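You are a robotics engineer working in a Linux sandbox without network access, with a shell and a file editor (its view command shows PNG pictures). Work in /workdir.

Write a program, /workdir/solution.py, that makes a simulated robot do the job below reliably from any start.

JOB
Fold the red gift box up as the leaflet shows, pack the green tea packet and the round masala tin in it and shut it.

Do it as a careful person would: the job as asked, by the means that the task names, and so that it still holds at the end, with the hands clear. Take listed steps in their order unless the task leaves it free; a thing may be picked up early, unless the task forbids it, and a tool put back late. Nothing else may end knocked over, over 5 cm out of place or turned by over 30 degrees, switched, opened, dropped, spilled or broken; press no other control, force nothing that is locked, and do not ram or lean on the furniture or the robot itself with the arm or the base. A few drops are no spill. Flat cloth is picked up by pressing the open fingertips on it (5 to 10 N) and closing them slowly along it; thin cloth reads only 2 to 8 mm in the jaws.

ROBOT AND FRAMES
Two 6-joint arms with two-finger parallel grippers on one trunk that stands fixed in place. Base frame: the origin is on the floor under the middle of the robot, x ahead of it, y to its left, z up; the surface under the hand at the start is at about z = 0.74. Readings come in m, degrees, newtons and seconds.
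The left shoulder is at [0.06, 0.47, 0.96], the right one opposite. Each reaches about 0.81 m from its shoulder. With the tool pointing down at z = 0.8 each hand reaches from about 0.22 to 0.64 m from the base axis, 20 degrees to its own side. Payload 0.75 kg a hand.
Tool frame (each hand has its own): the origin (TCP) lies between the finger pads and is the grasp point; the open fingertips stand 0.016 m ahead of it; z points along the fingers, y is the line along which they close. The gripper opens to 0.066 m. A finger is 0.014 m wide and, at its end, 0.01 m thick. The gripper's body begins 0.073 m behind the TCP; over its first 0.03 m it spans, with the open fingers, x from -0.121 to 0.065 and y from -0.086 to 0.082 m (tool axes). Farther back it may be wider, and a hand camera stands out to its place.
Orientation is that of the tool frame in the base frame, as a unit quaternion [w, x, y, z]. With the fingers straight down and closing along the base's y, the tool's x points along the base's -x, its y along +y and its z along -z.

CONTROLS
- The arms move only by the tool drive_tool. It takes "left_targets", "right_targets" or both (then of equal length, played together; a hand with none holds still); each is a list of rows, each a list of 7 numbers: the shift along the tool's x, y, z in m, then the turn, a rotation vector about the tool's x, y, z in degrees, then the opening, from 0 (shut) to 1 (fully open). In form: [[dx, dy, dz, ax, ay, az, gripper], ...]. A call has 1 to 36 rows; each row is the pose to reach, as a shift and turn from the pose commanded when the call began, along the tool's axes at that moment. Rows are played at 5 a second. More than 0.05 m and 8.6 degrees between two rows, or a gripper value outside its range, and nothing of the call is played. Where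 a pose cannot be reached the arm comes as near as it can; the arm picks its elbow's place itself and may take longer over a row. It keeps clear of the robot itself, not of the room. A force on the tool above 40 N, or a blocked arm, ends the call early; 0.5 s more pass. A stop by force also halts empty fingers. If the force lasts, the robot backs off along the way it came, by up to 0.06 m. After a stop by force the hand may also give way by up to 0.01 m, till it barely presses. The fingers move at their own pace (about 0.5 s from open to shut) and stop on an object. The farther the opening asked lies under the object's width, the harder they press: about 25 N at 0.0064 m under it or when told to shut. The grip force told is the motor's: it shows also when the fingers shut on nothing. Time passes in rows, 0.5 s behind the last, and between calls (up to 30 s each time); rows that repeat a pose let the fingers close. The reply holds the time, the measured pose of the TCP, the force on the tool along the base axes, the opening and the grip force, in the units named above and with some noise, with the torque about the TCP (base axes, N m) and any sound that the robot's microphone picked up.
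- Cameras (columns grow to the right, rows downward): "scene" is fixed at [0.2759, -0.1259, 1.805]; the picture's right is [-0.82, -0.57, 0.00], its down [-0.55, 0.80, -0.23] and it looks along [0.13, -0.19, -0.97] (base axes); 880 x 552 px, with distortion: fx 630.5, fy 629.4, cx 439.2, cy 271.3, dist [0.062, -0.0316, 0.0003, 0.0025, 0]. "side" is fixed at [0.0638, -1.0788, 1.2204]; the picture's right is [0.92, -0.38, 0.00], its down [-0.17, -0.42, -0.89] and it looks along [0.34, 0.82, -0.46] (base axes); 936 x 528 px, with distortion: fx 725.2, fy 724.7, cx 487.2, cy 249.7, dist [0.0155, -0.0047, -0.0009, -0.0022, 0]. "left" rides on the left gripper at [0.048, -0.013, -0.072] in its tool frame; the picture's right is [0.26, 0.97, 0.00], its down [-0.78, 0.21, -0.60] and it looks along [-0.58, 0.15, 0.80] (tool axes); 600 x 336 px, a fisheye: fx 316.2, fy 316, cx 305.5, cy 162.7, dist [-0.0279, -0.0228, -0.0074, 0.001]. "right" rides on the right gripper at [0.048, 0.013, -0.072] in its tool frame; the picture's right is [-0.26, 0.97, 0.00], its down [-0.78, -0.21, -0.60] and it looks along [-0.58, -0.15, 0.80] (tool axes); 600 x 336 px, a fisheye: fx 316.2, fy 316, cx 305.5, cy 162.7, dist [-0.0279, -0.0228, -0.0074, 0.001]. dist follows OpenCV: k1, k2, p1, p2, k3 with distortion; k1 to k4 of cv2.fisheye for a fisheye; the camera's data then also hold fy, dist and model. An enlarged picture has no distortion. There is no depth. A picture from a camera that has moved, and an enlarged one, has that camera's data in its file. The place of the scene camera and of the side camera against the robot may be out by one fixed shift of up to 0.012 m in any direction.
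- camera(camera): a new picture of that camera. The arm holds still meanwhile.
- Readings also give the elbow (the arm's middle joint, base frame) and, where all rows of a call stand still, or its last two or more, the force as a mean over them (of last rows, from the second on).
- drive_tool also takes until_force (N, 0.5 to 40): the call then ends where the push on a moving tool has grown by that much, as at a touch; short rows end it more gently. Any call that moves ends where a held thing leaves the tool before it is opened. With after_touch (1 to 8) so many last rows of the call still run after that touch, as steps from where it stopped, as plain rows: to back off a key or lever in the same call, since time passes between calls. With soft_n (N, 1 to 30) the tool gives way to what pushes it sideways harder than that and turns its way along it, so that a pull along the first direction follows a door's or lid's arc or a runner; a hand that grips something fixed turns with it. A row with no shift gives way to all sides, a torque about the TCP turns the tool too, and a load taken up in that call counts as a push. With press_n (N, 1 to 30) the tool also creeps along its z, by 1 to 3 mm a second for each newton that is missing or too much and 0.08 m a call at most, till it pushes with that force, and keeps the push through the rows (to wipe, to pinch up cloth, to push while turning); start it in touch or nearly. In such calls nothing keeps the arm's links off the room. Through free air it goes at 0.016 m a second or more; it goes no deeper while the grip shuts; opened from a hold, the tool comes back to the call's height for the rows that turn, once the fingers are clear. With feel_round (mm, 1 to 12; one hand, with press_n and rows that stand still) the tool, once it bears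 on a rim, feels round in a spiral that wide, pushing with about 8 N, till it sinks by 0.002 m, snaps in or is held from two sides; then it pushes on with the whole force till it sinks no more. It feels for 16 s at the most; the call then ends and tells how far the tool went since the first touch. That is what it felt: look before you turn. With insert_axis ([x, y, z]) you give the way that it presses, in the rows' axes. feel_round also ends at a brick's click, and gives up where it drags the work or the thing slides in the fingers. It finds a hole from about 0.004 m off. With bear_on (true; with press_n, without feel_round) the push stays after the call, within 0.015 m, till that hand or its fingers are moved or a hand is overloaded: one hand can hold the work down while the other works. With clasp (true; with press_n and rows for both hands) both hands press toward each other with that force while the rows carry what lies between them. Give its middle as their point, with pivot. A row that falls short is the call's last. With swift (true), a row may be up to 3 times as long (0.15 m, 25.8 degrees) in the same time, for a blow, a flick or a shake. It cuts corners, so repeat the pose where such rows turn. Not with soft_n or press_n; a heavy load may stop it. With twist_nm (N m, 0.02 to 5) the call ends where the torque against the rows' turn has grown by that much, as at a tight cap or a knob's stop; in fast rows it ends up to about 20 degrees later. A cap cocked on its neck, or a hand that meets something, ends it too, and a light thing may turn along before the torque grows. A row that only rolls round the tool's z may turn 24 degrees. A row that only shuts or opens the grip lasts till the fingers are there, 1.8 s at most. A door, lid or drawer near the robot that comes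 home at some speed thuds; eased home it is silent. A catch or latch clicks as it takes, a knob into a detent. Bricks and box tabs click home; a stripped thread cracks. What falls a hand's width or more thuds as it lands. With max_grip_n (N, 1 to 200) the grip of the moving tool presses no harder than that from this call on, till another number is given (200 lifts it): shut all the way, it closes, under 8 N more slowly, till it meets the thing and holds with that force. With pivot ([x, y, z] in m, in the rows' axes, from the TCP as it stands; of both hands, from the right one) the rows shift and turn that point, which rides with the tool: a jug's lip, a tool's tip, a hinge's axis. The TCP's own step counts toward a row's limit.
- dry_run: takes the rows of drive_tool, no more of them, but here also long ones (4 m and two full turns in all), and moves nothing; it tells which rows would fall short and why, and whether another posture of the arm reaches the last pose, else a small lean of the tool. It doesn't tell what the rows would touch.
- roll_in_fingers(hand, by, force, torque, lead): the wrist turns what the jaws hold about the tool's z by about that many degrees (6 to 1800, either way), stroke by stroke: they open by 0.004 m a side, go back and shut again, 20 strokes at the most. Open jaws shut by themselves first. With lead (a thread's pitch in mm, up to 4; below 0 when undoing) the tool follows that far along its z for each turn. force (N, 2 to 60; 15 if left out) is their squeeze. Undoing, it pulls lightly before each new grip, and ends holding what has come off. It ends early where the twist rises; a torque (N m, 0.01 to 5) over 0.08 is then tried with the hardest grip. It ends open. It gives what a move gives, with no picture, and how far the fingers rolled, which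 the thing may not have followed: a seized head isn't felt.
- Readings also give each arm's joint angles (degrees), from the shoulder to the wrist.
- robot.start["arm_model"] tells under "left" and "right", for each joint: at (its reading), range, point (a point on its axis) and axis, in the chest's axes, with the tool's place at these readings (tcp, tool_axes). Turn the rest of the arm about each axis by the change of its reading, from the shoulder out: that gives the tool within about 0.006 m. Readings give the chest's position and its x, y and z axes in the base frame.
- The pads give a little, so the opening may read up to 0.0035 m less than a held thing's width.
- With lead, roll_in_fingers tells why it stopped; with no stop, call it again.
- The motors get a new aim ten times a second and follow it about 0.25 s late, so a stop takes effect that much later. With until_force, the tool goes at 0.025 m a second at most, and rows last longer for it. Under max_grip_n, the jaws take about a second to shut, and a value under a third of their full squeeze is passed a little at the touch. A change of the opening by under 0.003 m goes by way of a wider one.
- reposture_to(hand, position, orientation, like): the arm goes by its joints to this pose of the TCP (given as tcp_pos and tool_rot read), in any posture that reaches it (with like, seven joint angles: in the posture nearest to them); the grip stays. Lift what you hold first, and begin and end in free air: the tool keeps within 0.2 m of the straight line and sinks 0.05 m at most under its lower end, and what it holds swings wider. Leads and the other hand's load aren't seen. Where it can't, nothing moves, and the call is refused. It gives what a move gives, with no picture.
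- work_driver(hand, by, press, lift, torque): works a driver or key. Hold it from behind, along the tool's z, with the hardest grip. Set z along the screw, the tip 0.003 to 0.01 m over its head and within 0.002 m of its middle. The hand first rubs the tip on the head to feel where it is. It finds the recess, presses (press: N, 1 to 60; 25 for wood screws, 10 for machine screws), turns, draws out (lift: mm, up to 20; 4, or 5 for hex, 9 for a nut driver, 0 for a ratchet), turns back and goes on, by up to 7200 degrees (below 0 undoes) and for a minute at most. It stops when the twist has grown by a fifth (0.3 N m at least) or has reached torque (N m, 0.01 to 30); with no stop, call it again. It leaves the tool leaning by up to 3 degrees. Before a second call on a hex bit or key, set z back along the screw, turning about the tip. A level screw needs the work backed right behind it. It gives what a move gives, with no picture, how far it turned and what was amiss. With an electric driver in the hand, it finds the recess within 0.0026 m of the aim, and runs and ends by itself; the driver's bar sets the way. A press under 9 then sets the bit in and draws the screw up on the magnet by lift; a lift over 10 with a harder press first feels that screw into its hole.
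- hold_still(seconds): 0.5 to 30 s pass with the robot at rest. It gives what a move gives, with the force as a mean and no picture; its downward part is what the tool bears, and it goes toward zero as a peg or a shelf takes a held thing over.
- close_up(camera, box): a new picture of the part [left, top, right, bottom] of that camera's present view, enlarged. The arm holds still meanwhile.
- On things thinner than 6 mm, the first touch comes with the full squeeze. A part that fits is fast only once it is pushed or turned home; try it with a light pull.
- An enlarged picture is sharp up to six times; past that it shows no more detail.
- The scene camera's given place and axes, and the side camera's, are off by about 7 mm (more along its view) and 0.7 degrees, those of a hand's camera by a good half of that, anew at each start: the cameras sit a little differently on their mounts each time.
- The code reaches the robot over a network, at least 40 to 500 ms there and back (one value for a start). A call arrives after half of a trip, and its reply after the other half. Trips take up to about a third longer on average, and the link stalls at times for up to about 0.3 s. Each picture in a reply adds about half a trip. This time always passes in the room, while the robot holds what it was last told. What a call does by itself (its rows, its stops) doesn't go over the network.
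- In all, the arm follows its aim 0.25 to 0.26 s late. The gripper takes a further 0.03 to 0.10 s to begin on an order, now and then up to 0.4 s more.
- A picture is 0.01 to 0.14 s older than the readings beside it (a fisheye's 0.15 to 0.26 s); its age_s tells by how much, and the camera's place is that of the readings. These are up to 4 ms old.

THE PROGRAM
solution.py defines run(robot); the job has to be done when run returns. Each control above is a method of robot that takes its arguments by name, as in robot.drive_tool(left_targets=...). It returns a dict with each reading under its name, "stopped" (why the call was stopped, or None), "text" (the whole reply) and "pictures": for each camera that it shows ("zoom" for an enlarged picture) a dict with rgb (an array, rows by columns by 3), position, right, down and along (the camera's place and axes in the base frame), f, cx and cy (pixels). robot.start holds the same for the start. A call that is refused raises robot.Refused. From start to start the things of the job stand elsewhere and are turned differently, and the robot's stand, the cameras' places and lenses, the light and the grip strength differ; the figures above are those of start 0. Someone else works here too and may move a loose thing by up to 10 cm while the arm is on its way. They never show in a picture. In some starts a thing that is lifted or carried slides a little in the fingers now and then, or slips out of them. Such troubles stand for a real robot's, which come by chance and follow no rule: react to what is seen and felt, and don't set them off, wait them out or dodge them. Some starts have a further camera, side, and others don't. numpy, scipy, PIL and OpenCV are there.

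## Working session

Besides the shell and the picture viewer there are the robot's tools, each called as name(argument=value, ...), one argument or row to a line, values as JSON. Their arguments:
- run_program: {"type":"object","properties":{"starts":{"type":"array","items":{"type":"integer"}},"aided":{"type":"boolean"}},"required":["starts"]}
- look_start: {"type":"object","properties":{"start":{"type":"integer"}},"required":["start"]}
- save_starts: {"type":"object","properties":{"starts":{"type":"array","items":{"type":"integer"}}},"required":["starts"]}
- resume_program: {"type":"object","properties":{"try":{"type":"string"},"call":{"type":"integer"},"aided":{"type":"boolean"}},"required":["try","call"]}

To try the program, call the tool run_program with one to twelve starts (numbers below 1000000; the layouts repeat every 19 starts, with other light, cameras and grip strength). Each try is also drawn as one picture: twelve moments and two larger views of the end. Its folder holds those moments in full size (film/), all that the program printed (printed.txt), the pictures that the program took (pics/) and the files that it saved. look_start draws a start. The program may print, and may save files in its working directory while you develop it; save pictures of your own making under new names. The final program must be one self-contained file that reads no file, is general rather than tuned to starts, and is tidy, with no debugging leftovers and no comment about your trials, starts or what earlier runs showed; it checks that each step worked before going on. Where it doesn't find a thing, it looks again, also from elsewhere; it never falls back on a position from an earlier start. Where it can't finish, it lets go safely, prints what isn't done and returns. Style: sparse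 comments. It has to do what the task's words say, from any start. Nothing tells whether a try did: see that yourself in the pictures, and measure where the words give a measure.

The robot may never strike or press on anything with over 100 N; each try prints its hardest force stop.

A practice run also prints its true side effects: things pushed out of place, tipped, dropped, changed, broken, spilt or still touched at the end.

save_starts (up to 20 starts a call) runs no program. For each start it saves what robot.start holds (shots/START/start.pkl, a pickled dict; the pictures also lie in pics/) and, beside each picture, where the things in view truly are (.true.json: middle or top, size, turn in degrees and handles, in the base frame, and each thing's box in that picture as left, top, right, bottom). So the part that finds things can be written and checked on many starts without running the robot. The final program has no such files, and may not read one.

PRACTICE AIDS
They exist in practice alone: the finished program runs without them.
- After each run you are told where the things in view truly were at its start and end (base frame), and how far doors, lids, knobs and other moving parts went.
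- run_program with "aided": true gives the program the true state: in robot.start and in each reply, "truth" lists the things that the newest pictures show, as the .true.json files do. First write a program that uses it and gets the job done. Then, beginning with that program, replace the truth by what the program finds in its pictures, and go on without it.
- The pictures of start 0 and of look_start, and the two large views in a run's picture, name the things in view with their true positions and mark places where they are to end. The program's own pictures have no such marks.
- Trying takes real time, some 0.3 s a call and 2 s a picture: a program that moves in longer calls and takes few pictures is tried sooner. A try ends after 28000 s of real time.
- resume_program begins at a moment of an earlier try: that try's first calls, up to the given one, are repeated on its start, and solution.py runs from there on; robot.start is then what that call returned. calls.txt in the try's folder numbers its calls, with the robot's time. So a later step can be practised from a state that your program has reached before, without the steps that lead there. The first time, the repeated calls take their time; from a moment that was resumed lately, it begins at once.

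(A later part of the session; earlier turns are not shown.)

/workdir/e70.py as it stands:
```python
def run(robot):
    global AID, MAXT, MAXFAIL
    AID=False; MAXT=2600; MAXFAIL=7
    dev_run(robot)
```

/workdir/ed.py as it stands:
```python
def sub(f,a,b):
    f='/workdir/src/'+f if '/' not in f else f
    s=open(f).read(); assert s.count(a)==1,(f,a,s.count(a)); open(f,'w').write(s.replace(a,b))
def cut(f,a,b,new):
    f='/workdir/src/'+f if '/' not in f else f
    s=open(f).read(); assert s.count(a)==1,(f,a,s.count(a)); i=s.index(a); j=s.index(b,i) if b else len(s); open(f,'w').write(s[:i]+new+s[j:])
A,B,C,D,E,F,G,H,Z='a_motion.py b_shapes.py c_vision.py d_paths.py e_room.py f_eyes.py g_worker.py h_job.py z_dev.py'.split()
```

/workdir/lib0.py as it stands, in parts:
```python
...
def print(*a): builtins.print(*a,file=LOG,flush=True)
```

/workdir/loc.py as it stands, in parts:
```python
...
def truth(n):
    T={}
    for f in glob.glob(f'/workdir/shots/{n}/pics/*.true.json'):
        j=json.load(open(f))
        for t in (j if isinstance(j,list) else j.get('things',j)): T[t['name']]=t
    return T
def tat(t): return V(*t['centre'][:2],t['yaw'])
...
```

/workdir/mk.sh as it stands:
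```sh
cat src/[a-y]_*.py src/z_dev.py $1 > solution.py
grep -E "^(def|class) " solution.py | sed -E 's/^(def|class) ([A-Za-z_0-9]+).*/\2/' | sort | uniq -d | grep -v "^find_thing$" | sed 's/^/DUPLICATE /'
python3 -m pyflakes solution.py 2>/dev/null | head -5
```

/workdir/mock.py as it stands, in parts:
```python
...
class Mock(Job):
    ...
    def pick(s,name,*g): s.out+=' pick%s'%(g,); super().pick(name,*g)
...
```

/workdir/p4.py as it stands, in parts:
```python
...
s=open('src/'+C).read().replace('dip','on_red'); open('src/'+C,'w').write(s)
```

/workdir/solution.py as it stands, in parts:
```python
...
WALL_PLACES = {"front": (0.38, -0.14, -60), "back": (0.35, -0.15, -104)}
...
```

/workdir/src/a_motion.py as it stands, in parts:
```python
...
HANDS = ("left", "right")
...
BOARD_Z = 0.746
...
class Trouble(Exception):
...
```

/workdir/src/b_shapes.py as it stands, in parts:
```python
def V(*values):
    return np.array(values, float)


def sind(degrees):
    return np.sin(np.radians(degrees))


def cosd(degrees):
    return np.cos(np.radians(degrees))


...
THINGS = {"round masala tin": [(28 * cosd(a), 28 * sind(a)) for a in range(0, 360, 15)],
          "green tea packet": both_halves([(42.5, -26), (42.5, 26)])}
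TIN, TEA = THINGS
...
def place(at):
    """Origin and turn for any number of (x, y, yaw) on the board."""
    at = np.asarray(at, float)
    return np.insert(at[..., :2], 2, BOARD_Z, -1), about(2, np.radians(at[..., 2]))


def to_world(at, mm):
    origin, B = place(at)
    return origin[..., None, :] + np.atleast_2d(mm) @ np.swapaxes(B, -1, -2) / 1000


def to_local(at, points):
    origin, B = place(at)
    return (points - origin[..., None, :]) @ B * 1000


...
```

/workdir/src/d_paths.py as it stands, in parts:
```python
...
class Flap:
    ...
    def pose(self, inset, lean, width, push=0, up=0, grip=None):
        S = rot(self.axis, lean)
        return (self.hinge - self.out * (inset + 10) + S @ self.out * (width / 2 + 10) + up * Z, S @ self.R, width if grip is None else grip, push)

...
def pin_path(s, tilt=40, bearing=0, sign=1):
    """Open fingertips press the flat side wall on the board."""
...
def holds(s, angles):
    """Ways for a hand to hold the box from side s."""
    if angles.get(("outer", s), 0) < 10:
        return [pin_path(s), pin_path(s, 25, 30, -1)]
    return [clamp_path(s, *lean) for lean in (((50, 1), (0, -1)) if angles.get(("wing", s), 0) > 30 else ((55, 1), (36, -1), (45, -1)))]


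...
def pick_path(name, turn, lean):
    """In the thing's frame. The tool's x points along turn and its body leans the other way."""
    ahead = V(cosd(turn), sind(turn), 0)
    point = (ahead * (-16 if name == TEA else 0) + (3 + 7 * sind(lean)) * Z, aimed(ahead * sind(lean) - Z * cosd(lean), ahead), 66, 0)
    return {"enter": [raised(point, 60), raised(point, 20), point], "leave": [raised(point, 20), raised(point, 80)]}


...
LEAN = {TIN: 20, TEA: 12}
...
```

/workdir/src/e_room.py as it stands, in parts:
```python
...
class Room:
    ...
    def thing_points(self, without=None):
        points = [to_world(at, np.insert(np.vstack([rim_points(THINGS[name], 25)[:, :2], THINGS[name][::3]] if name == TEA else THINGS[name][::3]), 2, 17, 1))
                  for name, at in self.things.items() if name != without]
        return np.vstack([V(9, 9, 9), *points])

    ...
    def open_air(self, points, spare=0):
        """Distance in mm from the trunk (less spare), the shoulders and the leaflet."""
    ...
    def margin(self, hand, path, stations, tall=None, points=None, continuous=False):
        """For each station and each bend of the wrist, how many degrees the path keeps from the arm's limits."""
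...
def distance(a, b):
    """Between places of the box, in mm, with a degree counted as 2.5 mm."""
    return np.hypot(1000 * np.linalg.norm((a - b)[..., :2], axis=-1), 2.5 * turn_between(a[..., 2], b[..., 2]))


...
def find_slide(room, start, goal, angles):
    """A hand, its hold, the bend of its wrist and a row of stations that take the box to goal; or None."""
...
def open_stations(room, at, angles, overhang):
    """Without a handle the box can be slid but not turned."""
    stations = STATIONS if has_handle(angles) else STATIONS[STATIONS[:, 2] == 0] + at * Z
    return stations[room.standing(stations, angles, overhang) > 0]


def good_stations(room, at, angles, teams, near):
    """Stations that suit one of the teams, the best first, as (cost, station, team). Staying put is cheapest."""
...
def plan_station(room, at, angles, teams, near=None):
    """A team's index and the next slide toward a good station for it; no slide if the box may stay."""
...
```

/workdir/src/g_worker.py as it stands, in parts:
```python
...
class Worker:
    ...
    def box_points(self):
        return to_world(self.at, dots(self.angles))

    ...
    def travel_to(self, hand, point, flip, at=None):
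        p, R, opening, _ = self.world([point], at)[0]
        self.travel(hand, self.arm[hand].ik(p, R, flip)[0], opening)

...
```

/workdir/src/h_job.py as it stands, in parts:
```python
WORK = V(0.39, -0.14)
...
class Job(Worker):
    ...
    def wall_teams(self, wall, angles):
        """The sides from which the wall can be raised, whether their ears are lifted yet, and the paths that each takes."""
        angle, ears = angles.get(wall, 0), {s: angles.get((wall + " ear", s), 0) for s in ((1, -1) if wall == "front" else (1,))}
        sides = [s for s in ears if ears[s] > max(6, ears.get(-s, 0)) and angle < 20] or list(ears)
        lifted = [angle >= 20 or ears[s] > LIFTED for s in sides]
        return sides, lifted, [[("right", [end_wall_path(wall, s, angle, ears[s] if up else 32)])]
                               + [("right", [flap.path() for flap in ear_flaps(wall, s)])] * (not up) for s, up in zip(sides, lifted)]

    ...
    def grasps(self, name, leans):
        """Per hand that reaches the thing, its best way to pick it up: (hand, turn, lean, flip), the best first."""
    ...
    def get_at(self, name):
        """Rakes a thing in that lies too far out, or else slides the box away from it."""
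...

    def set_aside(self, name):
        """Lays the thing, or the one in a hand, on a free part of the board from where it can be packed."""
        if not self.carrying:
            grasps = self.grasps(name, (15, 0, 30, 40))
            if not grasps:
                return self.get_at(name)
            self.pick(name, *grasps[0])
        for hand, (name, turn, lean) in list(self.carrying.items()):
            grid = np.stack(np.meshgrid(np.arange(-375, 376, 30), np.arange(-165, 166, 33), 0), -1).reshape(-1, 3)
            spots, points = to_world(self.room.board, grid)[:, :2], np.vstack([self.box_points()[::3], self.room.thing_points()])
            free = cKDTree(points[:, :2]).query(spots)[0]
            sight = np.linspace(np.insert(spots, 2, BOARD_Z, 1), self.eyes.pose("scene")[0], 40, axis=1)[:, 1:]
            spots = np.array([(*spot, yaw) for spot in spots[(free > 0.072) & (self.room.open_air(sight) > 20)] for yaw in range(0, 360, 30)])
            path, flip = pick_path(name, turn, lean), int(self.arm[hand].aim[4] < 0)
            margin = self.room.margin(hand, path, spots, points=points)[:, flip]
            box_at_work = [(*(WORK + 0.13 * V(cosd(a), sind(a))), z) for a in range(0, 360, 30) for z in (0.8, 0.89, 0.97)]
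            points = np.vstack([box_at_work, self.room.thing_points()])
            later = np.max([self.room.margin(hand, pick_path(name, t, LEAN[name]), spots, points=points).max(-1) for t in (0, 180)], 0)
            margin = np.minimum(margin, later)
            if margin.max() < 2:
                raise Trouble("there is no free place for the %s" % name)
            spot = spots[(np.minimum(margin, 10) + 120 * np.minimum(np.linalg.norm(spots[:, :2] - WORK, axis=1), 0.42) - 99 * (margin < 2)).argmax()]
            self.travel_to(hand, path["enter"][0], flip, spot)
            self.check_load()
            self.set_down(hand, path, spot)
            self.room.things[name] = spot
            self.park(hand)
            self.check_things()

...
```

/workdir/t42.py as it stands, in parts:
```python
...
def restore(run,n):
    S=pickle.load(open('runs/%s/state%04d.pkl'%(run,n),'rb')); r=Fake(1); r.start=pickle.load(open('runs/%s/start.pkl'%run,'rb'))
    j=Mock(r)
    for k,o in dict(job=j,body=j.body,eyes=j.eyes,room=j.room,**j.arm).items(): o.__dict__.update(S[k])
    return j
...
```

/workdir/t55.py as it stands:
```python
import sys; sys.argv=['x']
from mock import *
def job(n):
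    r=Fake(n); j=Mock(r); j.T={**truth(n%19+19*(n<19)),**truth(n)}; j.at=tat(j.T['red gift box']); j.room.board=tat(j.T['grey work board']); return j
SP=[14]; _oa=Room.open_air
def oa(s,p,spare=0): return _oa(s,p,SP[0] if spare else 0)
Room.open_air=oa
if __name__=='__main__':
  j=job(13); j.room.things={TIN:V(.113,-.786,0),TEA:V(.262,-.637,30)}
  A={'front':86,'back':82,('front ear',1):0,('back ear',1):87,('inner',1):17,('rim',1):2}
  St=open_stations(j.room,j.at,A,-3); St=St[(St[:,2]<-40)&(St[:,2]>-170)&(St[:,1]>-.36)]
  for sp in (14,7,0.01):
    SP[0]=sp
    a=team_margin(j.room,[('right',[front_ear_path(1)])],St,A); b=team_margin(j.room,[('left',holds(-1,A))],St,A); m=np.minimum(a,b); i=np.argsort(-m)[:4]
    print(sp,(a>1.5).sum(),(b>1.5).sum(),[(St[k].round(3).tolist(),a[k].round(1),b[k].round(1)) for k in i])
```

```bash
cd /workdir; export OMP_NUM_THREADS=1; cat > t57.py <<'E'
from t55 import *
import t42
k=t42.restore('085_start48',139); print(k.room.things,k.at,k.room.board)
j=job(10); print(tat(j.T[TIN]),tat(j.T[TEA]))
for things in ({TIN:V(.456,.114,0),TEA:tat(j.T[TEA])},{TEA:tat(j.T[TEA])},k.room.things):
  j.room.things=things; print(things)
  for st,lifted in ((V(.405,-.08,-158),{('back ear',1):30}),(V(.315,-.1,-158),{('front ear',-1):30})):
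    teams=j.wall_teams('front',lifted)[2]
    g=good_stations(j.room,st,lifted,teams,WALL_PLACES['front']); print('  goals',[(round(c),s.round(3).tolist(),t) for c,s,t in g[:4]])
    try: _,sl=plan_station(j.room,st,lifted,teams,WALL_PLACES['front']); print('    ->',sl[0],sl[3][[8,-1]].round(3).tolist())
    except NoRoom as e: print('   ',e)
    stops=open_stations(j.room,st,lifted,5); stops=stops[distance(stops,st)<300][::25]
    ok=[s.round(2).tolist() for s in stops if find_slide(j.room,st,s,lifted)]; print('   ',len(stops),len(ok),ok[::max(1,len(ok)//8)])
E
python3 t57.py
```

```text
{'green tea packet': array([ 0.578,  0.131, 48.15 ]), 'round masala tin': array([0.454, 0.114, 0.   ])} [   0.307   -0.188 -158.385] [   0.373   -0.205 -135.333]
[  0.47    0.064 -68.   ] [ 0.579  0.129 48.   ]
{'round masala tin': array([0.456, 0.114, 0.   ]), 'green tea packet': array([ 0.579,  0.129, 48.   ])}
  goals [(453, [0.315, -0.14, 90.0], np.int64(1)), (453, [0.33, -0.12, 75.0], np.int64(1)), (454, [0.3, -0.14, 97.5], np.int64(1)), (498, [0.33, -0.1, 82.5], np.int64(1))]
    the box can't be slid to a place where the hands reach it
    85 21 [[0.24, -0.2, -120.0], [0.27, -0.2, -105.0], [0.24, -0.18, -82.5], [0.27, -0.18, -82.5], [0.3, -0.18, -112.5], [0.27, -0.16, -97.5], [0.3, -0.16, -135.0], [0.3, -0.14, -82.5], [0.33, -0.14, -127.5], [0.3, -0.1, -112.5], [0.45, -0.06, -172.5]]
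  goals [(451, [0.3, -0.14, 97.5], np.int64(0)), (451, [0.315, -0.12, 82.5], np.int64(0)), (461, [0.315, -0.14, 90.0], np.int64(0)), (513, [0.33, -0.12, 97.5], np.int64(0))]
    the box can't be slid to a place where the hands reach it
    95 10 [[0.26, -0.22, -165.0], [0.26, -0.2, -157.5], [0.27, -0.18, -172.5], [0.26, -0.16, -142.5], [0.27, -0.16, -142.5], [0.3, -0.14, -157.5], [0.3, -0.12, -172.5], [0.29, -0.1, -150.0], [0.38, -0.1, -150.0], [0.36, -0.08, -172.5]]
{'green tea packet': array([ 0.579,  0.129, 48.   ])}
  goals [(209, [0.315, -0.1, -45.0], np.int64(0)), (243, [0.465, -0.08, -82.5], np.int64(0)), (442, [0.36, -0.1, 60.0], np.int64(1)), (453, [0.315, -0.14, 90.0], np.int64(1))]
    -> right [[0.383, -0.09, -131.5], [0.36, -0.1, -105.0]]
    110 27 [[0.24, -0.2, -120.0], [0.29, -0.2, -105.0], [0.27, -0.18, -82.5], [0.26, -0.16, -120.0], [0.3, -0.16, -135.0], [0.3, -0.14, -105.0], [0.32, -0.12, -90.0], [0.36, -0.08, -90.0], [0.51, -0.08, 142.5]]
  goals [(442, [0.36, -0.1, 60.0], np.int64(0)), (451, [0.3, -0.14, 97.5], np.int64(0)), (451, [0.315, -0.12, 82.5], np.int64(0)), (469, [0.33, -0.1, 75.0], np.int64(0))]
    -> left [[0.3, -0.12, -165.25], [0.285, -0.14, -172.5]]
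    119 16 [[0.26, -0.22, -165.0], [0.27, -0.18, -172.5], [0.27, -0.16, -142.5], [0.26, -0.14, -150.0], [0.35, -0.12, -157.5], [0.36, -0.1, -157.5], [0.35, -0.08, -142.5], [0.42, -0.08, -90.0]]
{'green tea packet': array([ 0.578,  0.131, 48.15 ]), 'round masala tin': array([0.454, 0.114, 0.   ])}
  goals [(453, [0.315, -0.14, 90.0], np.int64(1)), (453, [0.33, -0.12, 75.0], np.int64(1)), (454, [0.3, -0.14, 97.5], np.int64(1)), (498, [0.33, -0.1, 82.5], np.int64(1))]
    the box can't be slid to a place where the hands reach it
    86 20 [[0.24, -0.2, -120.0], [0.27, -0.2, -105.0], [0.24, -0.18, -82.5], [0.27, -0.18, -82.5], [0.3, -0.18, -112.5], [0.27, -0.16, -97.5], [0.3, -0.16, -135.0], [0.3, -0.14, -82.5], [0.33, -0.14, -127.5], [0.35, -0.1, -142.5]]
  goals [(451, [0.3, -0.14, 97.5], np.int64(0)), (451, [0.315, -0.12, 82.5], np.int64(0)), (461, [0.315, -0.14, 90.0], np.int64(0)), (513, [0.33, -0.12, 97.5], np.int64(0))]
    -> left [[0.277, -0.14, -157.75], [0.24, -0.18, -157.5]]
    95 8 [[0.26, -0.22, -165.0], [0.26, -0.2, -157.5], [0.27, -0.18, -172.5], [0.26, -0.16, -142.5], [0.27, -0.16, -142.5], [0.3, -0.14, -157.5], [0.38, -0.1, -157.5], [0.36, -0.08, -165.0]]
```

```bash
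cd /workdir; export OMP_NUM_THREADS=1; python3 - <<'E'
from loc import *
for n in range(19):
    T={**truth(n+19),**truth(n)}; b=tat(T['grey work board']); b=b if place(b)[1][:2,1]@b[:2]>0 else b+(0,0,180)
    print(n,b.round(2),*['%s %s %s y%.0f'%(k[:12],to_local(b,V(*t['centre']))[0].round().astype(int).tolist(),(1000*np.array(t['size'])).round().astype(int).tolist(),t['yaw']-b[2]) for k,t in T.items() if not k.startswith(('red gift','green tea','round mas','grey work')) and 'centre' in t])
E
```

```text
0 [   0.31   -0.4  -135.  ]
1 [  0.45  -0.11 -90.  ]
2 [  0.4   -0.11 -90.  ]
3 [  0.46  -0.13 -90.  ]
4 [  0.45  -0.   -91.  ]
5 [  0.41  -0.08 -90.  ]
6 [  0.41  -0.08 -90.  ]
7 [  0.41  -0.08 -90.  ]
8 [  0.41  -0.08 -90.  ]
9 [  0.4   -0.09 -90.  ]
10 [   0.37   -0.2  -135.  ]
11 [  0.41  -0.13 -90.  ]
12 [  0.44  -0.14 -90.  ]
13 [   0.28   -0.43 -135.  ]
14 [  0.46  -0.12 -90.  ]
15 [  0.45  -0.16 -89.  ]
16 [  0.46  -0.13 -90.  ]
17 [  0.46  -0.03 -90.  ]
18 [  0.46  -0.13 -90.  ]
```

View /workdir/shots/10/pics/000_scene.png

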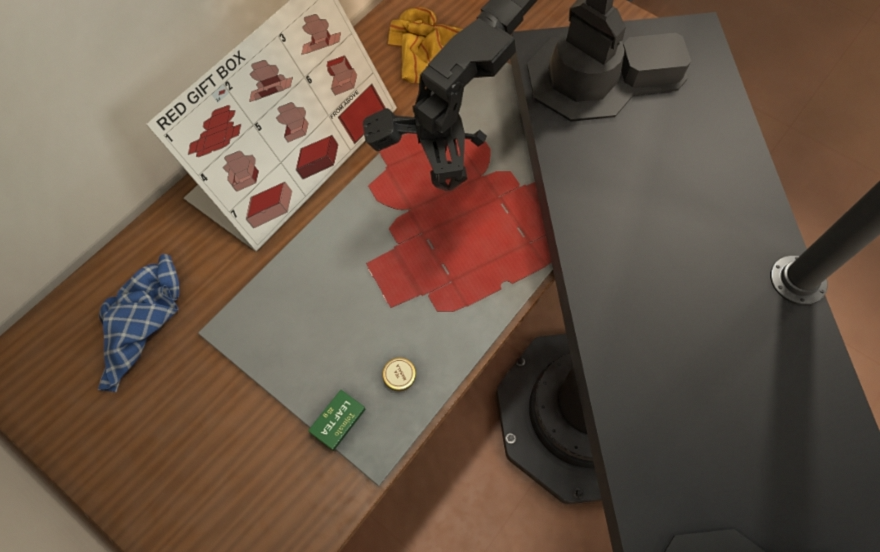

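```bash
cd /workdir; export OMP_NUM_THREADS=1; cat > t58.py <<'E'
from t55 import *
j=job(10); j.room.things={n:tat(j.T[n]) for n in THINGS}; j.calibrated={'right'}
points = np.vstack([j.box_points()[::2], j.room.thing_points(TIN)])
for lean in (15,30,40,48):
    print(lean,[(t,j.room.margin('right',pick_path(TIN,t,lean),j.room.things[TIN][None],points=points)[0].round(1).tolist()) for t in range(90,180,15)])
print(j.grasps(TIN,(15,0,30,40)))
# which tin places let the plan through
for spot in ((.456,.114),(.47,.13),(.49,.15),(.52,.178),(.6,.03),(.62,0.05),(.223,-.586)):
  j.room.things[TIN]=V(*spot,0); st,lifted=V(.405,-.08,-158),{('back ear',1):30}
  g=good_stations(j.room,st,lifted,j.wall_teams('front',lifted)[2],WALL_PLACES['front']); print(spot,[(round(c),s.round(3).tolist(),t) for c,s,t in g[:3]])
E
python3 t58.py
```

```text
15 [(90, [-22.6, -22.6]), (105, [-17.8, -17.8]), (120, [-16.1, -16.1]), (135, [-17.6, -17.6]), (150, [-22.2, -22.2]), (165, [-29.6, -29.6])]
30 [(90, [3.8, 3.8]), (105, [7.7, 6.1]), (120, [-5.2, -5.6]), (135, [7.8, 5.5]), (150, [4.1, 4.1]), (165, [-4.8, -4.8])]
40 [(90, [8.3, 8.3]), (105, [-6.4, -6.4]), (120, [-4.8, -5.1]), (135, [-6.2, -6.2]), (150, [-3.1, -3.1]), (165, [-1.2, -1.2])]
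48 [(90, [9.5, 9.5]), (105, [-7.4, -7.4]), (120, [-3.7, -3.7]), (135, [-15.1, -15.1]), (150, [-11.3, -11.3]), (165, [-10.5, -10.5])]
[('left', 330, 15, 0), ('right', 90, 40, 0)]
(0.456, 0.114) [(453, [0.315, -0.14, 90.0], np.int64(1)), (453, [0.33, -0.12, 75.0], np.int64(1)), (454, [0.3, -0.14, 97.5], np.int64(1))]
(0.47, 0.13) [(442, [0.36, -0.1, 60.0], np.int64(1)), (453, [0.315, -0.14, 90.0], np.int64(1)), (453, [0.33, -0.12, 75.0], np.int64(1))]
(0.49, 0.15) [(442, [0.36, -0.1, 60.0], np.int64(1)), (453, [0.315, -0.14, 90.0], np.int64(1)), (453, [0.33, -0.12, 75.0], np.int64(1))]
(0.52, 0.178) [(209, [0.315, -0.1, -45.0], np.int64(0)), (243, [0.465, -0.08, -82.5], np.int64(0)), (442, [0.36, -0.1, 60.0], np.int64(1))]
(0.6, 0.03) [(209, [0.315, -0.1, -45.0], np.int64(0)), (442, [0.36, -0.1, 60.0], np.int64(1)), (453, [0.315, -0.14, 90.0], np.int64(1))]
(0.62, 0.05) [(209, [0.315, -0.1, -45.0], np.int64(0)), (442, [0.36, -0.1, 60.0], np.int64(1)), (453, [0.315, -0.14, 90.0], np.int64(1))]
(0.223, -0.586) [(209, [0.315, -0.1, -45.0], np.int64(0)), (243, [0.465, -0.08, -82.5], np.int64(0)), (442, [0.36, -0.1, 60.0], np.int64(1))]
```

```bash
cd /workdir; export OMP_NUM_THREADS=1; python3 - <<'E'
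from ed import *
cut(H,"    def set_aside(self, name):","            self.travel_to(hand, path[\"enter\"][0], flip, spot)",'''    def free_spot(self, name, hand, turn, lean, flip):
        """The best place on the board for a thing held so, away from the work but in reach for packing, and its merit."""
        grid = np.stack(np.meshgrid(np.arange(-375, 376, 30), np.arange(-165, 166, 33), 0), -1).reshape(-1, 3)
        spots, others = to_world(self.room.board, grid)[:, :2], self.room.thing_points(name)
        points = np.vstack([self.box_points()[::3], others])
        free = cKDTree(points[:, :2]).query(spots)[0]
        sight = np.linspace(np.insert(spots, 2, BOARD_Z, 1), self.eyes.pose("scene")[0], 40, axis=1)[:, 1:]
        spots = np.array([(*spot, yaw) for spot in spots[(free > 0.072) & (self.room.open_air(sight) > 20)] for yaw in range(0, 360, 30)])
        margin = self.room.margin(hand, pick_path(name, turn, lean), spots, points=points)[:, flip]
        points = np.vstack([others, [(*(WORK + 0.13 * V(cosd(a), sind(a))), z) for a in range(0, 360, 30) for z in (0.8, 0.89, 0.97)]])
        later = np.max([self.room.margin(hand, pick_path(name, t, LEAN[name]), spots, points=points).max(-1) for t in (0, 180)], 0)
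        margin = np.minimum(margin, later)
        merit = np.minimum(margin, 10) + 120 * np.minimum(np.linalg.norm(spots[:, :2] - WORK, axis=1), 0.42) - 99 * (margin < 2)
        return spots[merit.argmax()], merit.max()

    def set_aside(self, name):
        """Lays the thing, or the one in a hand, on a free part of the board."""
        if not self.carrying:
            grasps = self.grasps(name, (15, 0, 30, 40))
            if not grasps:
                return self.get_at(name)
            self.pick(name, *max(grasps, key=lambda grasp: self.free_spot(name, *grasp)[1] + 8 * (grasp is grasps[0])))
        for hand, (name, turn, lean) in list(self.carrying.items()):
            path, flip = pick_path(name, turn, lean), int(self.arm[hand].aim[4] < 0)
            spot, merit = self.free_spot(name, hand, turn, lean, flip)
            if merit < 0:
                raise Trouble("there is no free place for the %s" % name)
''')
sub(D,"return [pin_path(s), pin_path(s, 25, 30, -1)]","return [pin_path(s), pin_path(s, 25, 30, -1), pin_path(s, 42, 25)]")
E
(python3 mock.py -v 10 > mockA.txt 2>&1 &); python3 mock.py -v 13 > mockB.txt 2>&1; sleep 15; cat mockA.txt mockB.txt | cut -c1-230 | grep -v "get_ready"
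```

```text
LAYOUT 10
   clear_place sim 44 cpu 6  pick('left', 330, 15, 0) down[0.456 0.114 0. ]
   make_handle sim 19 cpu 139 
 TROUBLE no ear is in reach ['make_handle'] L
 TROUBLE no ear is in reach ['make_handle'] L
 TROUBLE no ear is in reach ['make_handle'] L
 TROUBLE no ear is in reach ['make_handle'] L
 TROUBLE no ear is in reach ['make_handle']
Stopped: no ear is in reach. Not done: lifting an ear, the front wall, the back wall, creasing a side, a back ear, a front ear, the left side wall, the right side wall, packing the tin, making room for the tea, packing the tea, th
  total sim 193 calls 63 cpu 157
LAYOUT 13
   clear_place sim 87 cpu 15  pick('right', 300, 15, 0) down[ 0.113 -0.786 60. ] pick('right', 180, 15, 0) down[ 0.262 -0.637 30. ]
   make_handle sim 32 cpu 9  L
   raise_wall front sim 103 cpu 14  [r[100. -89.] [ 0.42 -0.28 157.5 ]] L [r[100. -89.] [ 0.39 -0.18 -60. ]] L L
   raise_wall back sim 100 cpu 9  [r[-28. -59.] [ 0.36 -0.2 -105. ]] L L L
   crease_side 1 sim 56 cpu 11  [r[-28. -59.] [ 0.405 -0.18 -112.5 ]] L L
   fold_ear back 1 sim 53 cpu 3  L
   fold_ear front 1 sim 38 cpu 3  L
   crease_side -1 sim 75 cpu 6  [r[ 28. -59.] [ 0.375 -0.24 -270. ]] L L
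   fold_ear back -1 sim 54 cpu 5  L
   fold_ear front -1 sim 39 cpu 2  L
   roll_side -1 sim 113 cpu 4  L L L
   roll_side 1 sim 167 cpu 18  L [r[ 28. -59.] [ 0.405 -0.16 -405. ]] L L L L
   pack round masala tin sim 95 cpu 15  [r[ 28. -59.] [ 0.405 -0.16 -420. ]] L pick('right', 330, 20, 0) downNone L
   make_room sim 21 cpu 1  L
   pack green tea packet sim 43 cpu 3  pick('right', 180, 12, 0) downNone L
   fold_wing -1 sim 74 cpu 6  [r[ 28. -59.] [ 0.405 -0.16 -435. ]] L L
   fold_wing 1 sim 90 cpu 8  [r[ 28. -59.] [ 0.405 -0.16 -450. ]] L L
   fold_tuck sim 26 cpu 1  L
   shut_lid sim 32 cpu 1  L
  total sim 1428 calls 436 cpu 145
```

```bash
cd /workdir; export OMP_NUM_THREADS=1; cat > t58.py <<'E'
from t55 import *
j=job(10); j.room.things={n:tat(j.T[n]) for n in THINGS}; j.calibrated={'right'}
for g in (('left',330,15,0),('right',90,40,0),('right',135,30,0),('right',105,30,1)): print(g,j.free_spot(TIN,*g))
grid = np.stack(np.meshgrid(np.arange(-375, 376, 30), np.arange(-165, 166, 33), 0), -1)[:,:,0]
P=to_world(j.room.board,grid.reshape(-1,3))[:,:2]; points=j.box_points()
free=cKDTree(points[:,:2]).query(P)[0]; sight = j.room.open_air(np.linspace(np.insert(P, 2, BOARD_Z, 1), j.eyes.pose("scene")[0], 40, axis=1)[:, 1:])
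S=np.array([(*p,y) for p in P for y in range(0,360,30)])
for h in HANDS:
  m=j.room.margin(h,pick_path(TIN,0,20),S,points=j.room.thing_points(TIN)).max(-1).reshape(-1,12).max(1)
  print(h); print('\n'.join(' '.join('  B' if f<.072 else '  h' if s<20 else '%3d'%max(x,-9) for f,s,x in zip(*r)) for r in zip(free.reshape(11,-1),sight.reshape(11,-1),m.reshape(11,-1))))
print(P[[0,25,-26,-1]])
E
python3 t58.py
```

```text
('left', 330, 15, 0) (array([0.456, 0.114, 0.   ]), np.float64(41.5107393079375))
('right', 90, 40, 0) (array([  0.286,  -0.522, 150.   ]), np.float64(-52.57736213345439))
('right', 135, 30, 0) (array([ 0.286, -0.522, 90.   ]), np.float64(-51.94779872933384))
('right', 105, 30, 1) (array([  0.265,  -0.543, 150.   ]), np.float64(-52.299570552469504))
left
 16  19  21  21  22  24  24  21   B   B   B   B   B   B   B   B   B   B   B   B   B   B   B   h   h   h
  4   5  21  21  20  21  21   B   B   B   B   B   B   B   B   B   B   B   B   B   B   B   B   h   h   h
  0   2   6  15  15  18   B   B   B   B   B   B   B   B   B   B   B   B   B   B   B   B   B   B   h   h
  0   2   1   6  11   B   B   B   B   B   B   B   B   B   B   B   B   B   B   B   B   B   B   h   h   h
 -2   0   0   1   1   B   B   B   B   B   B   B   B   B   B   B   B   B   B   B   B   B   h   h   h   h
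 -9  -9  -9  -9  -9   B   B   B   B   B   B   B   B   B   B   B   B   B   B   B   B   B   h   h   h   h
 -9  -9  -9  -9  -9   B   B   B   B   B   B   B   B   B   B   B   B   B   B   B   B   B   B   h   h   h
 -9  -9  -9  -9  -9  -9   B   B   B   B   B   B   B   B   B   B   B   B   B   B   B   B   B  -9   h   h
 -9  -9  -9  -9  -9  -9   B   B   B   B   B   B   B   B   B   B   B   B   B   B   B   B   B  -9  -9   h
 -9  -9  -9  -9  -9  -9  -9  -9   B   B   B   B   B   B   B   B   B   B   B   B   B   B  -9  -9  -9  -9
 -9  -9  -9  -9  -9  -9  -9  -9  -9  -9   B   B   B   B   B   B   B   B   B   B   B   B  -9  -9  -9  -9
right
 -9  -9  -9  -9  -4   5  13  18   B   B   B   B   B   B   B   B   B   B   B   B   B   B   B   h   h   h
 -9  -9  -9  -9   0   8  15   B   B   B   B   B   B   B   B   B   B   B   B   B   B   B   B   h   h   h
 -9  -9  -9  -9   1   9   B   B   B   B   B   B   B   B   B   B   B   B   B   B   B   B   B   B   h   h
 -9  -9  -9  -9   1   B   B   B   B   B   B   B   B   B   B   B   B   B   B   B   B   B   B   h   h   h
 -9  -9  -9  -9   1   B   B   B   B   B   B   B   B   B   B   B   B   B   B   B   B   B   h   h   h   h
 -9  -9  -9  -9   1   B   B   B   B   B   B   B   B   B   B   B   B   B   B   B   B   B   h   h   h   h
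 -9  -9  -9  -9   1   B   B   B   B   B   B   B   B   B   B   B   B   B   B   B   B   B   B   h   h   h
 -9  -9  -9  -9   0   8   B   B   B   B   B   B   B   B   B   B   B   B   B   B   B   B   B  -5   h   h
 -9  -9  -9  -9  -4   5   B   B   B   B   B   B   B   B   B   B   B   B   B   B   B   B   B   0   0   h
 -9  -9  -9  -9  -9   2  11  17   B   B   B   B   B   B   B   B   B   B   B   B   B   B  17   3  -4  -5
 -9  -9  -9  -9  -9  -1   9  11  16  21   B   B   B   B   B   B   B   B   B   B   B   B   6   0  -4  -4
[[ 0.519  0.178]
 [-0.011 -0.352]
 [ 0.753 -0.056]
 [ 0.223 -0.586]]
```

```bash
cd /workdir; export OMP_NUM_THREADS=1; python3 - <<'E'
from ed import *
sub(H,"        free = cKDTree(points[:, :2]).query(spots)[0]\n","        free = np.minimum(cdist(spots, points[:-len(others), :2]).min(1), cdist(spots, others[:, :2]).min(1) + 0.022 * (name == TIN))\n")
E
(python3 mock.py -v 29 > mockA.txt 2>&1 &); UPTO=pack python3 mock.py -v 10 > mockB.txt 2>&1; cat mockB.txt | cut -c1-230 | grep -v "get_ready"
```

```text
LAYOUT 10
   clear_place sim 26 cpu 4  pick('left', 330, 15, 0) down[ 0.519 0.178 300. ]
   make_handle sim 58 cpu 12  [r[-115. 0.] [ 0.405 -0.08 -158. ]] L L
   raise_wall front sim 129 cpu 21  [r[100. 89.] [ 0.36 -0.1 -105. ]] L [r[100. 89.] [ 0.315 -0.1 -45. ]] L L L
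   raise_wall back sim 86 cpu 17  [r[ 28. -59.] [ 0.36 -0.1 -120. ]] L L
   crease_side 1 sim 52 cpu 8  [r[-28. -59.] [ 0.405 -0.12 -112.5 ]] L L
   fold_ear back 1 sim 54 cpu 5  L
   fold_ear front 1 sim 33 cpu 1  L
   crease_side -1 sim 66 cpu 6  [r[ 28. -59.] [ 0.405 -0.12 -277.5 ]] L L
   fold_ear back -1 sim 52 cpu 4  L
   fold_ear front -1 sim 39 cpu 2  L
   roll_side -1 sim 117 cpu 4  L L L
   roll_side 1 sim 229 cpu 27  L [r[ 28. -59.] [ 0.39 -0.12 -442.5 ]] L L L L [r[ 28. -59.] [ 0.405 -0.12 -397.5 ]] L L
Stopped: end. Not done: packing the tin, making room for the tea, packing the tea, the left wing, the right wing, the tuck flap, shutting the lid.
  total sim 1081 calls 329 cpu 125
```

```bash
cd /workdir; export OMP_NUM_THREADS=1; sleep 45; tail -9 mockA.txt | cut -c1-200; sh mk.sh e70.py; cp -r src src_bak_0325; (nohup python3 mock.py 1 2 3 4 5 6 7 8 9 11 12 14 15 16 17 18 0 > mockB.txt 2>&1 &)
```

```text
   make_room sim 21 cpu 1  L
   pack green tea packet sim 19 cpu 16 
 TROUBLE no hand reaches the green tea packet ['pack', 'set_aside', 'get_at'] L
 TROUBLE no hand reaches the green tea packet ['pack', 'set_aside', 'get_at'] L
 TROUBLE no hand reaches the green tea packet ['pack', 'set_aside', 'get_at'] L
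 TROUBLE no hand reaches the green tea packet ['pack', 'set_aside', 'get_at'] L
 TROUBLE no hand reaches the green tea packet ['pack', 'set_aside', 'get_at']
Stopped: no hand reaches the green tea packet. Not done: packing the tea, the left wing, the right wing, the tuck flap, shutting the lid.
  total sim 1221 calls 368 cpu 163
```

run_program(
  starts=[50,51,57,58,61,63,64,66,67,68,72,74],
  aided=true,
)

```text
start 50: the program ran to its end; ended at 913 s after 286 calls; force stops 0; side effects: none; picture: runs/088_start50/film.png
truly, at the start (base frame, m): red gift box middle [0.376, -0.108, 0.747], turned -92.0 degrees; green tea packet middle [0.475, 0.213, 0.754], turned -149.0 degrees; red gift box inside top [0.38, -0.109, 0.748], turned -92.0 degrees; round masala tin middle [0.279, 0.193, 0.754], turned -99.0 degrees; red gift box front wall middle [0.292, -0.106, 0.747], turned to 0.0 degrees (shut 90.0, open 0.0); red gift box right front ear middle [0.289, -0.214, 0.747], turned to -0.0 degrees (shut 90.0, open 0.0); red gift box right outer wall middle [0.372, -0.223, 0.747], turned to 0.0 degrees (shut 90.0, open 0.0); grey work board middle [0.445, -0.137, 0.743], turned -90.0 degrees; red gift box left front ear middle [0.297, 0.002, 0.747], turned to -0.0 degrees (shut 90.0, open 0.0); red gift box back wall middle [0.461, -0.111, 0.747], turned to -0.0 degrees (shut 90.0, open 0.0); red gift box left outer wall middle [0.38, 0.006, 0.747], turned to 0.0 degrees (shut 90.0, open 0.0); red gift box right wall top middle [0.371, -0.255, 0.747], turned to -0.0 degrees (shut 90.0, open 0.0); red gift box left inner wall middle [0.382, 0.069, 0.747], turned to -0.0 degrees (shut 90.0, open 0.0); red gift box right back ear middle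 [0.456, -0.219, 0.747], turned to 0.0 degrees (shut 90.0, open 0.0); red gift box left wall top middle [0.381, 0.038, 0.747], turned to -0.0 degrees (shut 90.0, open 0.0); red gift box right inner wall middle [0.37, -0.286, 0.747], turned to -0.0 degrees (shut 90.0, open 0.0)
truly, at the end (base frame, m): red gift box middle [0.324, -0.173, 0.747], turned -100.0 degrees; green tea packet middle [0.476, 0.214, 0.754], turned -149.0 degrees; red gift box inside top [0.328, -0.173, 0.748], turned -100.0 degrees; round masala tin middle [0.279, 0.194, 0.754], turned -99.0 degrees; red gift box right lid wing middle [0.373, -0.282, 0.861], turned to 0.6 degrees (shut 90.0, open 0.0); red gift box tuck flap middle [0.399, -0.186, 0.94], turned to 0.0 degrees (shut 90.0, open 0.0); red gift box right front ear middle [0.248, -0.268, 0.774], turned to 0.7 degrees (shut 90.0, open 0.0); red gift box right back ear middle [0.361, -0.289, 0.774], turned to 3.5 degrees (shut 90.0, open 0.0); red gift box right inner wall middle [0.292, -0.347, 0.748], turned to 0.0 degrees (shut 90.0, open 0.0); red gift box lid middle [0.391, -0.185, 0.859], turned to 0.5 degrees (shut 90.0, open 0.0); red gift box right wall top middle [0.298, -0.316, 0.748], turned to 0.2 degrees (shut 90.0, open 0.0); red gift box right outer wall middle [0.304, -0.286, 0.747], turned to 0.6 degrees (shut 90.0, open 0.0); red gift box front wall middle [0.267, -0.162, 0.776], turned to 85.0 degrees (shut 90.0, open 0.0); red gift box back wall middle [0.382, -0.183, 0.776], turned to 83.7 degrees (shut 90.0, open 0.0); red gift box left lid wing middle [0.409, -0.087, 0.861], turned to 0.2 degrees (shut 90.0, open 0.0); grey work board middle [0.446, -0.135, 0.743], turned -90.0 degrees
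truly, parts that move: red gift box front wall turns from 90 (shut) to 0 (open) degrees: 0 at the start, -0.2 to 145.7 on the way, 85 at the end; red gift box right front ear turns from 90 (shut) to 0 (open) degrees: -0 at the start, -27 to 66.8 on the way, 0.7 at the end; red gift box right outer wall turns from 90 (shut) to 0 (open) degrees: 0 at the start, 0 to 0.6 on the way, 0.6 at the end; red gift box left front ear turns from 90 (shut) to 0 (open) degrees: -0 at the start, -11 to 0.1 on the way, -1.2 at the end; red gift box back wall turns from 90 (shut) to 0 (open) degrees: -0 at the start, -0.3 to 145.5 on the way, 83.7 at the end; red gift box left outer wall turns from 90 (shut) to 0 (open) degrees: 0 at the start, -0.1 to 0.1 on the way, 0.1 at the end; red gift box right wall top turns from 90 (shut) to 0 (open) degrees: -0 at the start, -0 to 0.2 on the way, 0.2 at the end; red gift box left inner wall turns from 90 (shut) to 0 (open) degrees: -0 at the start, -0 to -0 on the way, 0 at the end

start 51: the program ran to its end; ended at 1711 s after 847 calls; force stops 0; side effects: none; picture: runs/088_start51/film.png
truly, at the start (base frame, m): red gift box middle [0.417, -0.319, 0.747], turned 160.0 degrees; green tea packet middle [0.522, -0.112, 0.754], turned 139.0 degrees; red gift box inside top [0.416, -0.323, 0.748], turned 160.0 degrees; round masala tin middle [0.407, -0.056, 0.754], turned 90.0 degrees; red gift box right front ear middle [0.345, -0.203, 0.747], turned to -0.0 degrees (shut 90.0, open 0.0); red gift box lid middle [0.358, -0.478, 0.747], turned to -0.0 degrees (shut 90.0, open 0.0); red gift box right lid wing middle [0.265, -0.445, 0.747], turned to 0.0 degrees (shut 90.0, open 0.0); grey work board middle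 [0.284, -0.427, 0.743], turned -135.0 degrees; red gift box back wall middle [0.387, -0.399, 0.747], turned to -0.0 degrees (shut 90.0, open 0.0); red gift box right back ear middle [0.287, -0.36, 0.747], turned to 0.0 degrees (shut 90.0, open 0.0); red gift box tuck flap middle [0.33, -0.553, 0.747], turned to -0.0 degrees (shut 90.0, open 0.0); red gift box left lid wing middle [0.451, -0.514, 0.747], turned to 0.0 degrees (shut 90.0, open 0.0); red gift box right outer wall middle [0.309, -0.279, 0.747], turned to 0.0 degrees (shut 90.0, open 0.0); red gift box right inner wall middle [0.251, -0.258, 0.747], turned to -0.0 degrees (shut 90.0, open 0.0); red gift box left back ear middle [0.489, -0.435, 0.747], turned to 0.0 degrees (shut 90.0, open 0.0); red gift box right wall top middle [0.28, -0.268, 0.747], turned to -0.0 degrees (shut 90.0, open 0.0)
truly, at the end (base frame, m): red gift box middle [0.402, -0.165, 0.747], turned -89.0 degrees; green tea packet middle [0.409, -0.142, 0.756], turned 179.0 degrees; red gift box inside top [0.406, -0.165, 0.748], turned -89.0 degrees; round masala tin middle [0.415, -0.207, 0.756], turned 118.0 degrees; grey work board middle [0.285, -0.427, 0.743], turned -135.0 degrees; red gift box right wall top middle [0.403, -0.249, 0.805], turned to 87.8 degrees (shut 90.0, open 0.0); red gift box right front ear middle [0.372, -0.249, 0.774], turned to 89.5 degrees (shut 90.0, open 0.0); red gift box right outer wall middle [0.403, -0.251, 0.776], turned to 89.5 degrees (shut 90.0, open 0.0); red gift box right inner wall middle [0.403, -0.246, 0.777], turned to 91.5 degrees (shut 90.0, open 0.0); red gift box right lid wing middle [0.407, -0.241, 0.781], turned to 93.1 degrees (shut 90.0, open 0.0); leaflet middle [0.565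, -0.618, 0.873], turned -137.0 degrees; red gift box right back ear middle [0.436, -0.248, 0.776], turned to 89.5 degrees (shut 90.0, open 0.0); red gift box lid middle [0.406, -0.165, 0.803], turned to 95.6 degrees (shut 90.0, open 0.0); red gift box front wall middle [0.346, -0.166, 0.776], turned to 90.1 degrees (shut 90.0, open 0.0); red gift box tuck flap middle [0.35, -0.166, 0.775], turned to 83.5 degrees (shut 90.0, open 0.0); red gift box back wall middle [0.46, -0.164, 0.776], turned to 86.6 degrees (shut 90.0, open 0.0)
truly, parts that move: red gift box right front ear turns from 90 (shut) to 0 (open) degrees: -0 at the start, -25.4 to 152.6 on the way, 89.5 at the end; red gift box lid turns from 90 (shut) to 0 (open) degrees: -0 at the start, -1.4 to 95.6 on the way, 95.6 at the end; red gift box right lid wing turns from 90 (shut) to 0 (open) degrees: 0 at the start, 0 to 159.4 on the way, 93.1 at the end; red gift box back wall turns from 90 (shut) to 0 (open) degrees: -0 at the start, -0.4 to 145.7 on the way, 86.6 at the end; red gift box right back ear turns from 90 (shut) to 0 (open) degrees: 0 at the start, -26.9 to 149 on the way, 89.5 at the end; red gift box tuck flap turns from 90 (shut) to 0 (open) degrees: -0 at the start, -0 to 119.9 on the way, 83.5 at the end; red gift box left lid wing turns from 90 (shut) to 0 (open) degrees: 0 at the start, 0 to 156.3 on the way, 90.1 at the end; red gift box right outer wall turns from 90 (shut) to 0 (open) degrees: 0 at the start, -0.1 to 89.8 on the way, 89.5 at the end

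start 57: the program ran to its end; ended at 1727 s after 814 calls; force stops 0; side effects: none; picture: runs/088_start57/film.png
truly, at the start (base frame, m): red gift box middle [0.369, -0.361, 0.747], turned 130.0 degrees; green tea packet middle [0.541, -0.13, 0.754], turned 113.0 degrees; red gift box inside top [0.366, -0.363, 0.748], turned 130.0 degrees; round masala tin middle [0.395, -0.048, 0.754], turned 16.0 degrees; red gift box left back ear middle [0.375, -0.497, 0.747], turned to 0.0 degrees (shut 90.0, open 0.0); red gift box left outer wall middle [0.443, -0.449, 0.747], turned to -0.0 degrees (shut 90.0, open 0.0); red gift box back wall middle [0.304, -0.416, 0.747], turned to -0.0 degrees (shut 90.0, open 0.0); red gift box left wall top middle [0.464, -0.473, 0.747], turned to -0.0 degrees (shut 90.0, open 0.0); red gift box right front ear middle [0.364, -0.224, 0.747], turned to -0.0 degrees (shut 90.0, open 0.0); grey work board middle [0.31, -0.402, 0.743], turned -135.0 degrees; red gift box left inner wall middle [0.484, -0.496, 0.747], turned to -0.0 degrees (shut 90.0, open 0.0); red gift box left lid wing middle [0.303, -0.546, 0.747], turned to 0.0 degrees (shut 90.0, open 0.0); red gift box lid middle [0.24, -0.47, 0.747], turned to -0.0 degrees (shut 90.0, open 0.0); red gift box right inner wall middle [0.255, -0.225, 0.747], turned to -0.0 degrees (shut 90.0, open 0.0); red gift box left front ear middle [0.503, -0.39, 0.747], turned to -0.0 degrees (shut 90.0, open 0.0); red gift box front wall middle [0.434, -0.306, 0.747], turned to 0.0 degrees (shut 90.0, open 0.0)
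truly, at the end (base frame, m): red gift box middle [0.433, -0.163, 0.747], turned -38.0 degrees; green tea packet middle [0.238, -0.653, 0.754], turned -150.0 degrees; red gift box inside top [0.436, -0.16, 0.748], turned -38.0 degrees; round masala tin middle [0.092, -0.643, 0.754], turned 109.0 degrees; red gift box front wall middle [0.399, -0.207, 0.776], turned to 89.5 degrees (shut 90.0, open 0.0); red gift box right wall top middle [0.499, -0.215, 0.805], turned to 88.4 degrees (shut 90.0, open 0.0); red gift box tuck flap middle [0.478, -0.107, 0.94], turned to -0.0 degrees (shut 90.0, open 0.0); red gift box right front ear middle [0.479, -0.24, 0.775], turned to 89.5 degrees (shut 90.0, open 0.0); red gift box lid middle [0.474, -0.112, 0.86], turned to -0.1 degrees (shut 90.0, open 0.0); red gift box left wall top middle [0.368, -0.111, 0.805], turned to 87.9 degrees (shut 90.0, open 0.0); red gift box right inner wall middle [0.497, -0.213, 0.777], turned to 90.9 degrees (shut 90.0, open 0.0); red gift box left front ear middle [0.348, -0.136, 0.775], turned to 89.5 degrees (shut 90.0, open 0.0); red gift box right outer wall middle [0.501, -0.217, 0.776], turned to 89.5 degrees (shut 90.0, open 0.0); red gift box right lid wing middle [0.552, -0.174, 0.861], turned to 0.5 degrees (shut 90.0, open 0.0); red gift box left inner wall middle [0.37, -0.113, 0.777], turned to 91.4 degrees (shut 90.0, open 0.0); red gift box left outer wall middle [0.366, -0.11, 0.776], turned to 89.5 degrees (shut 90.0, open 0.0)
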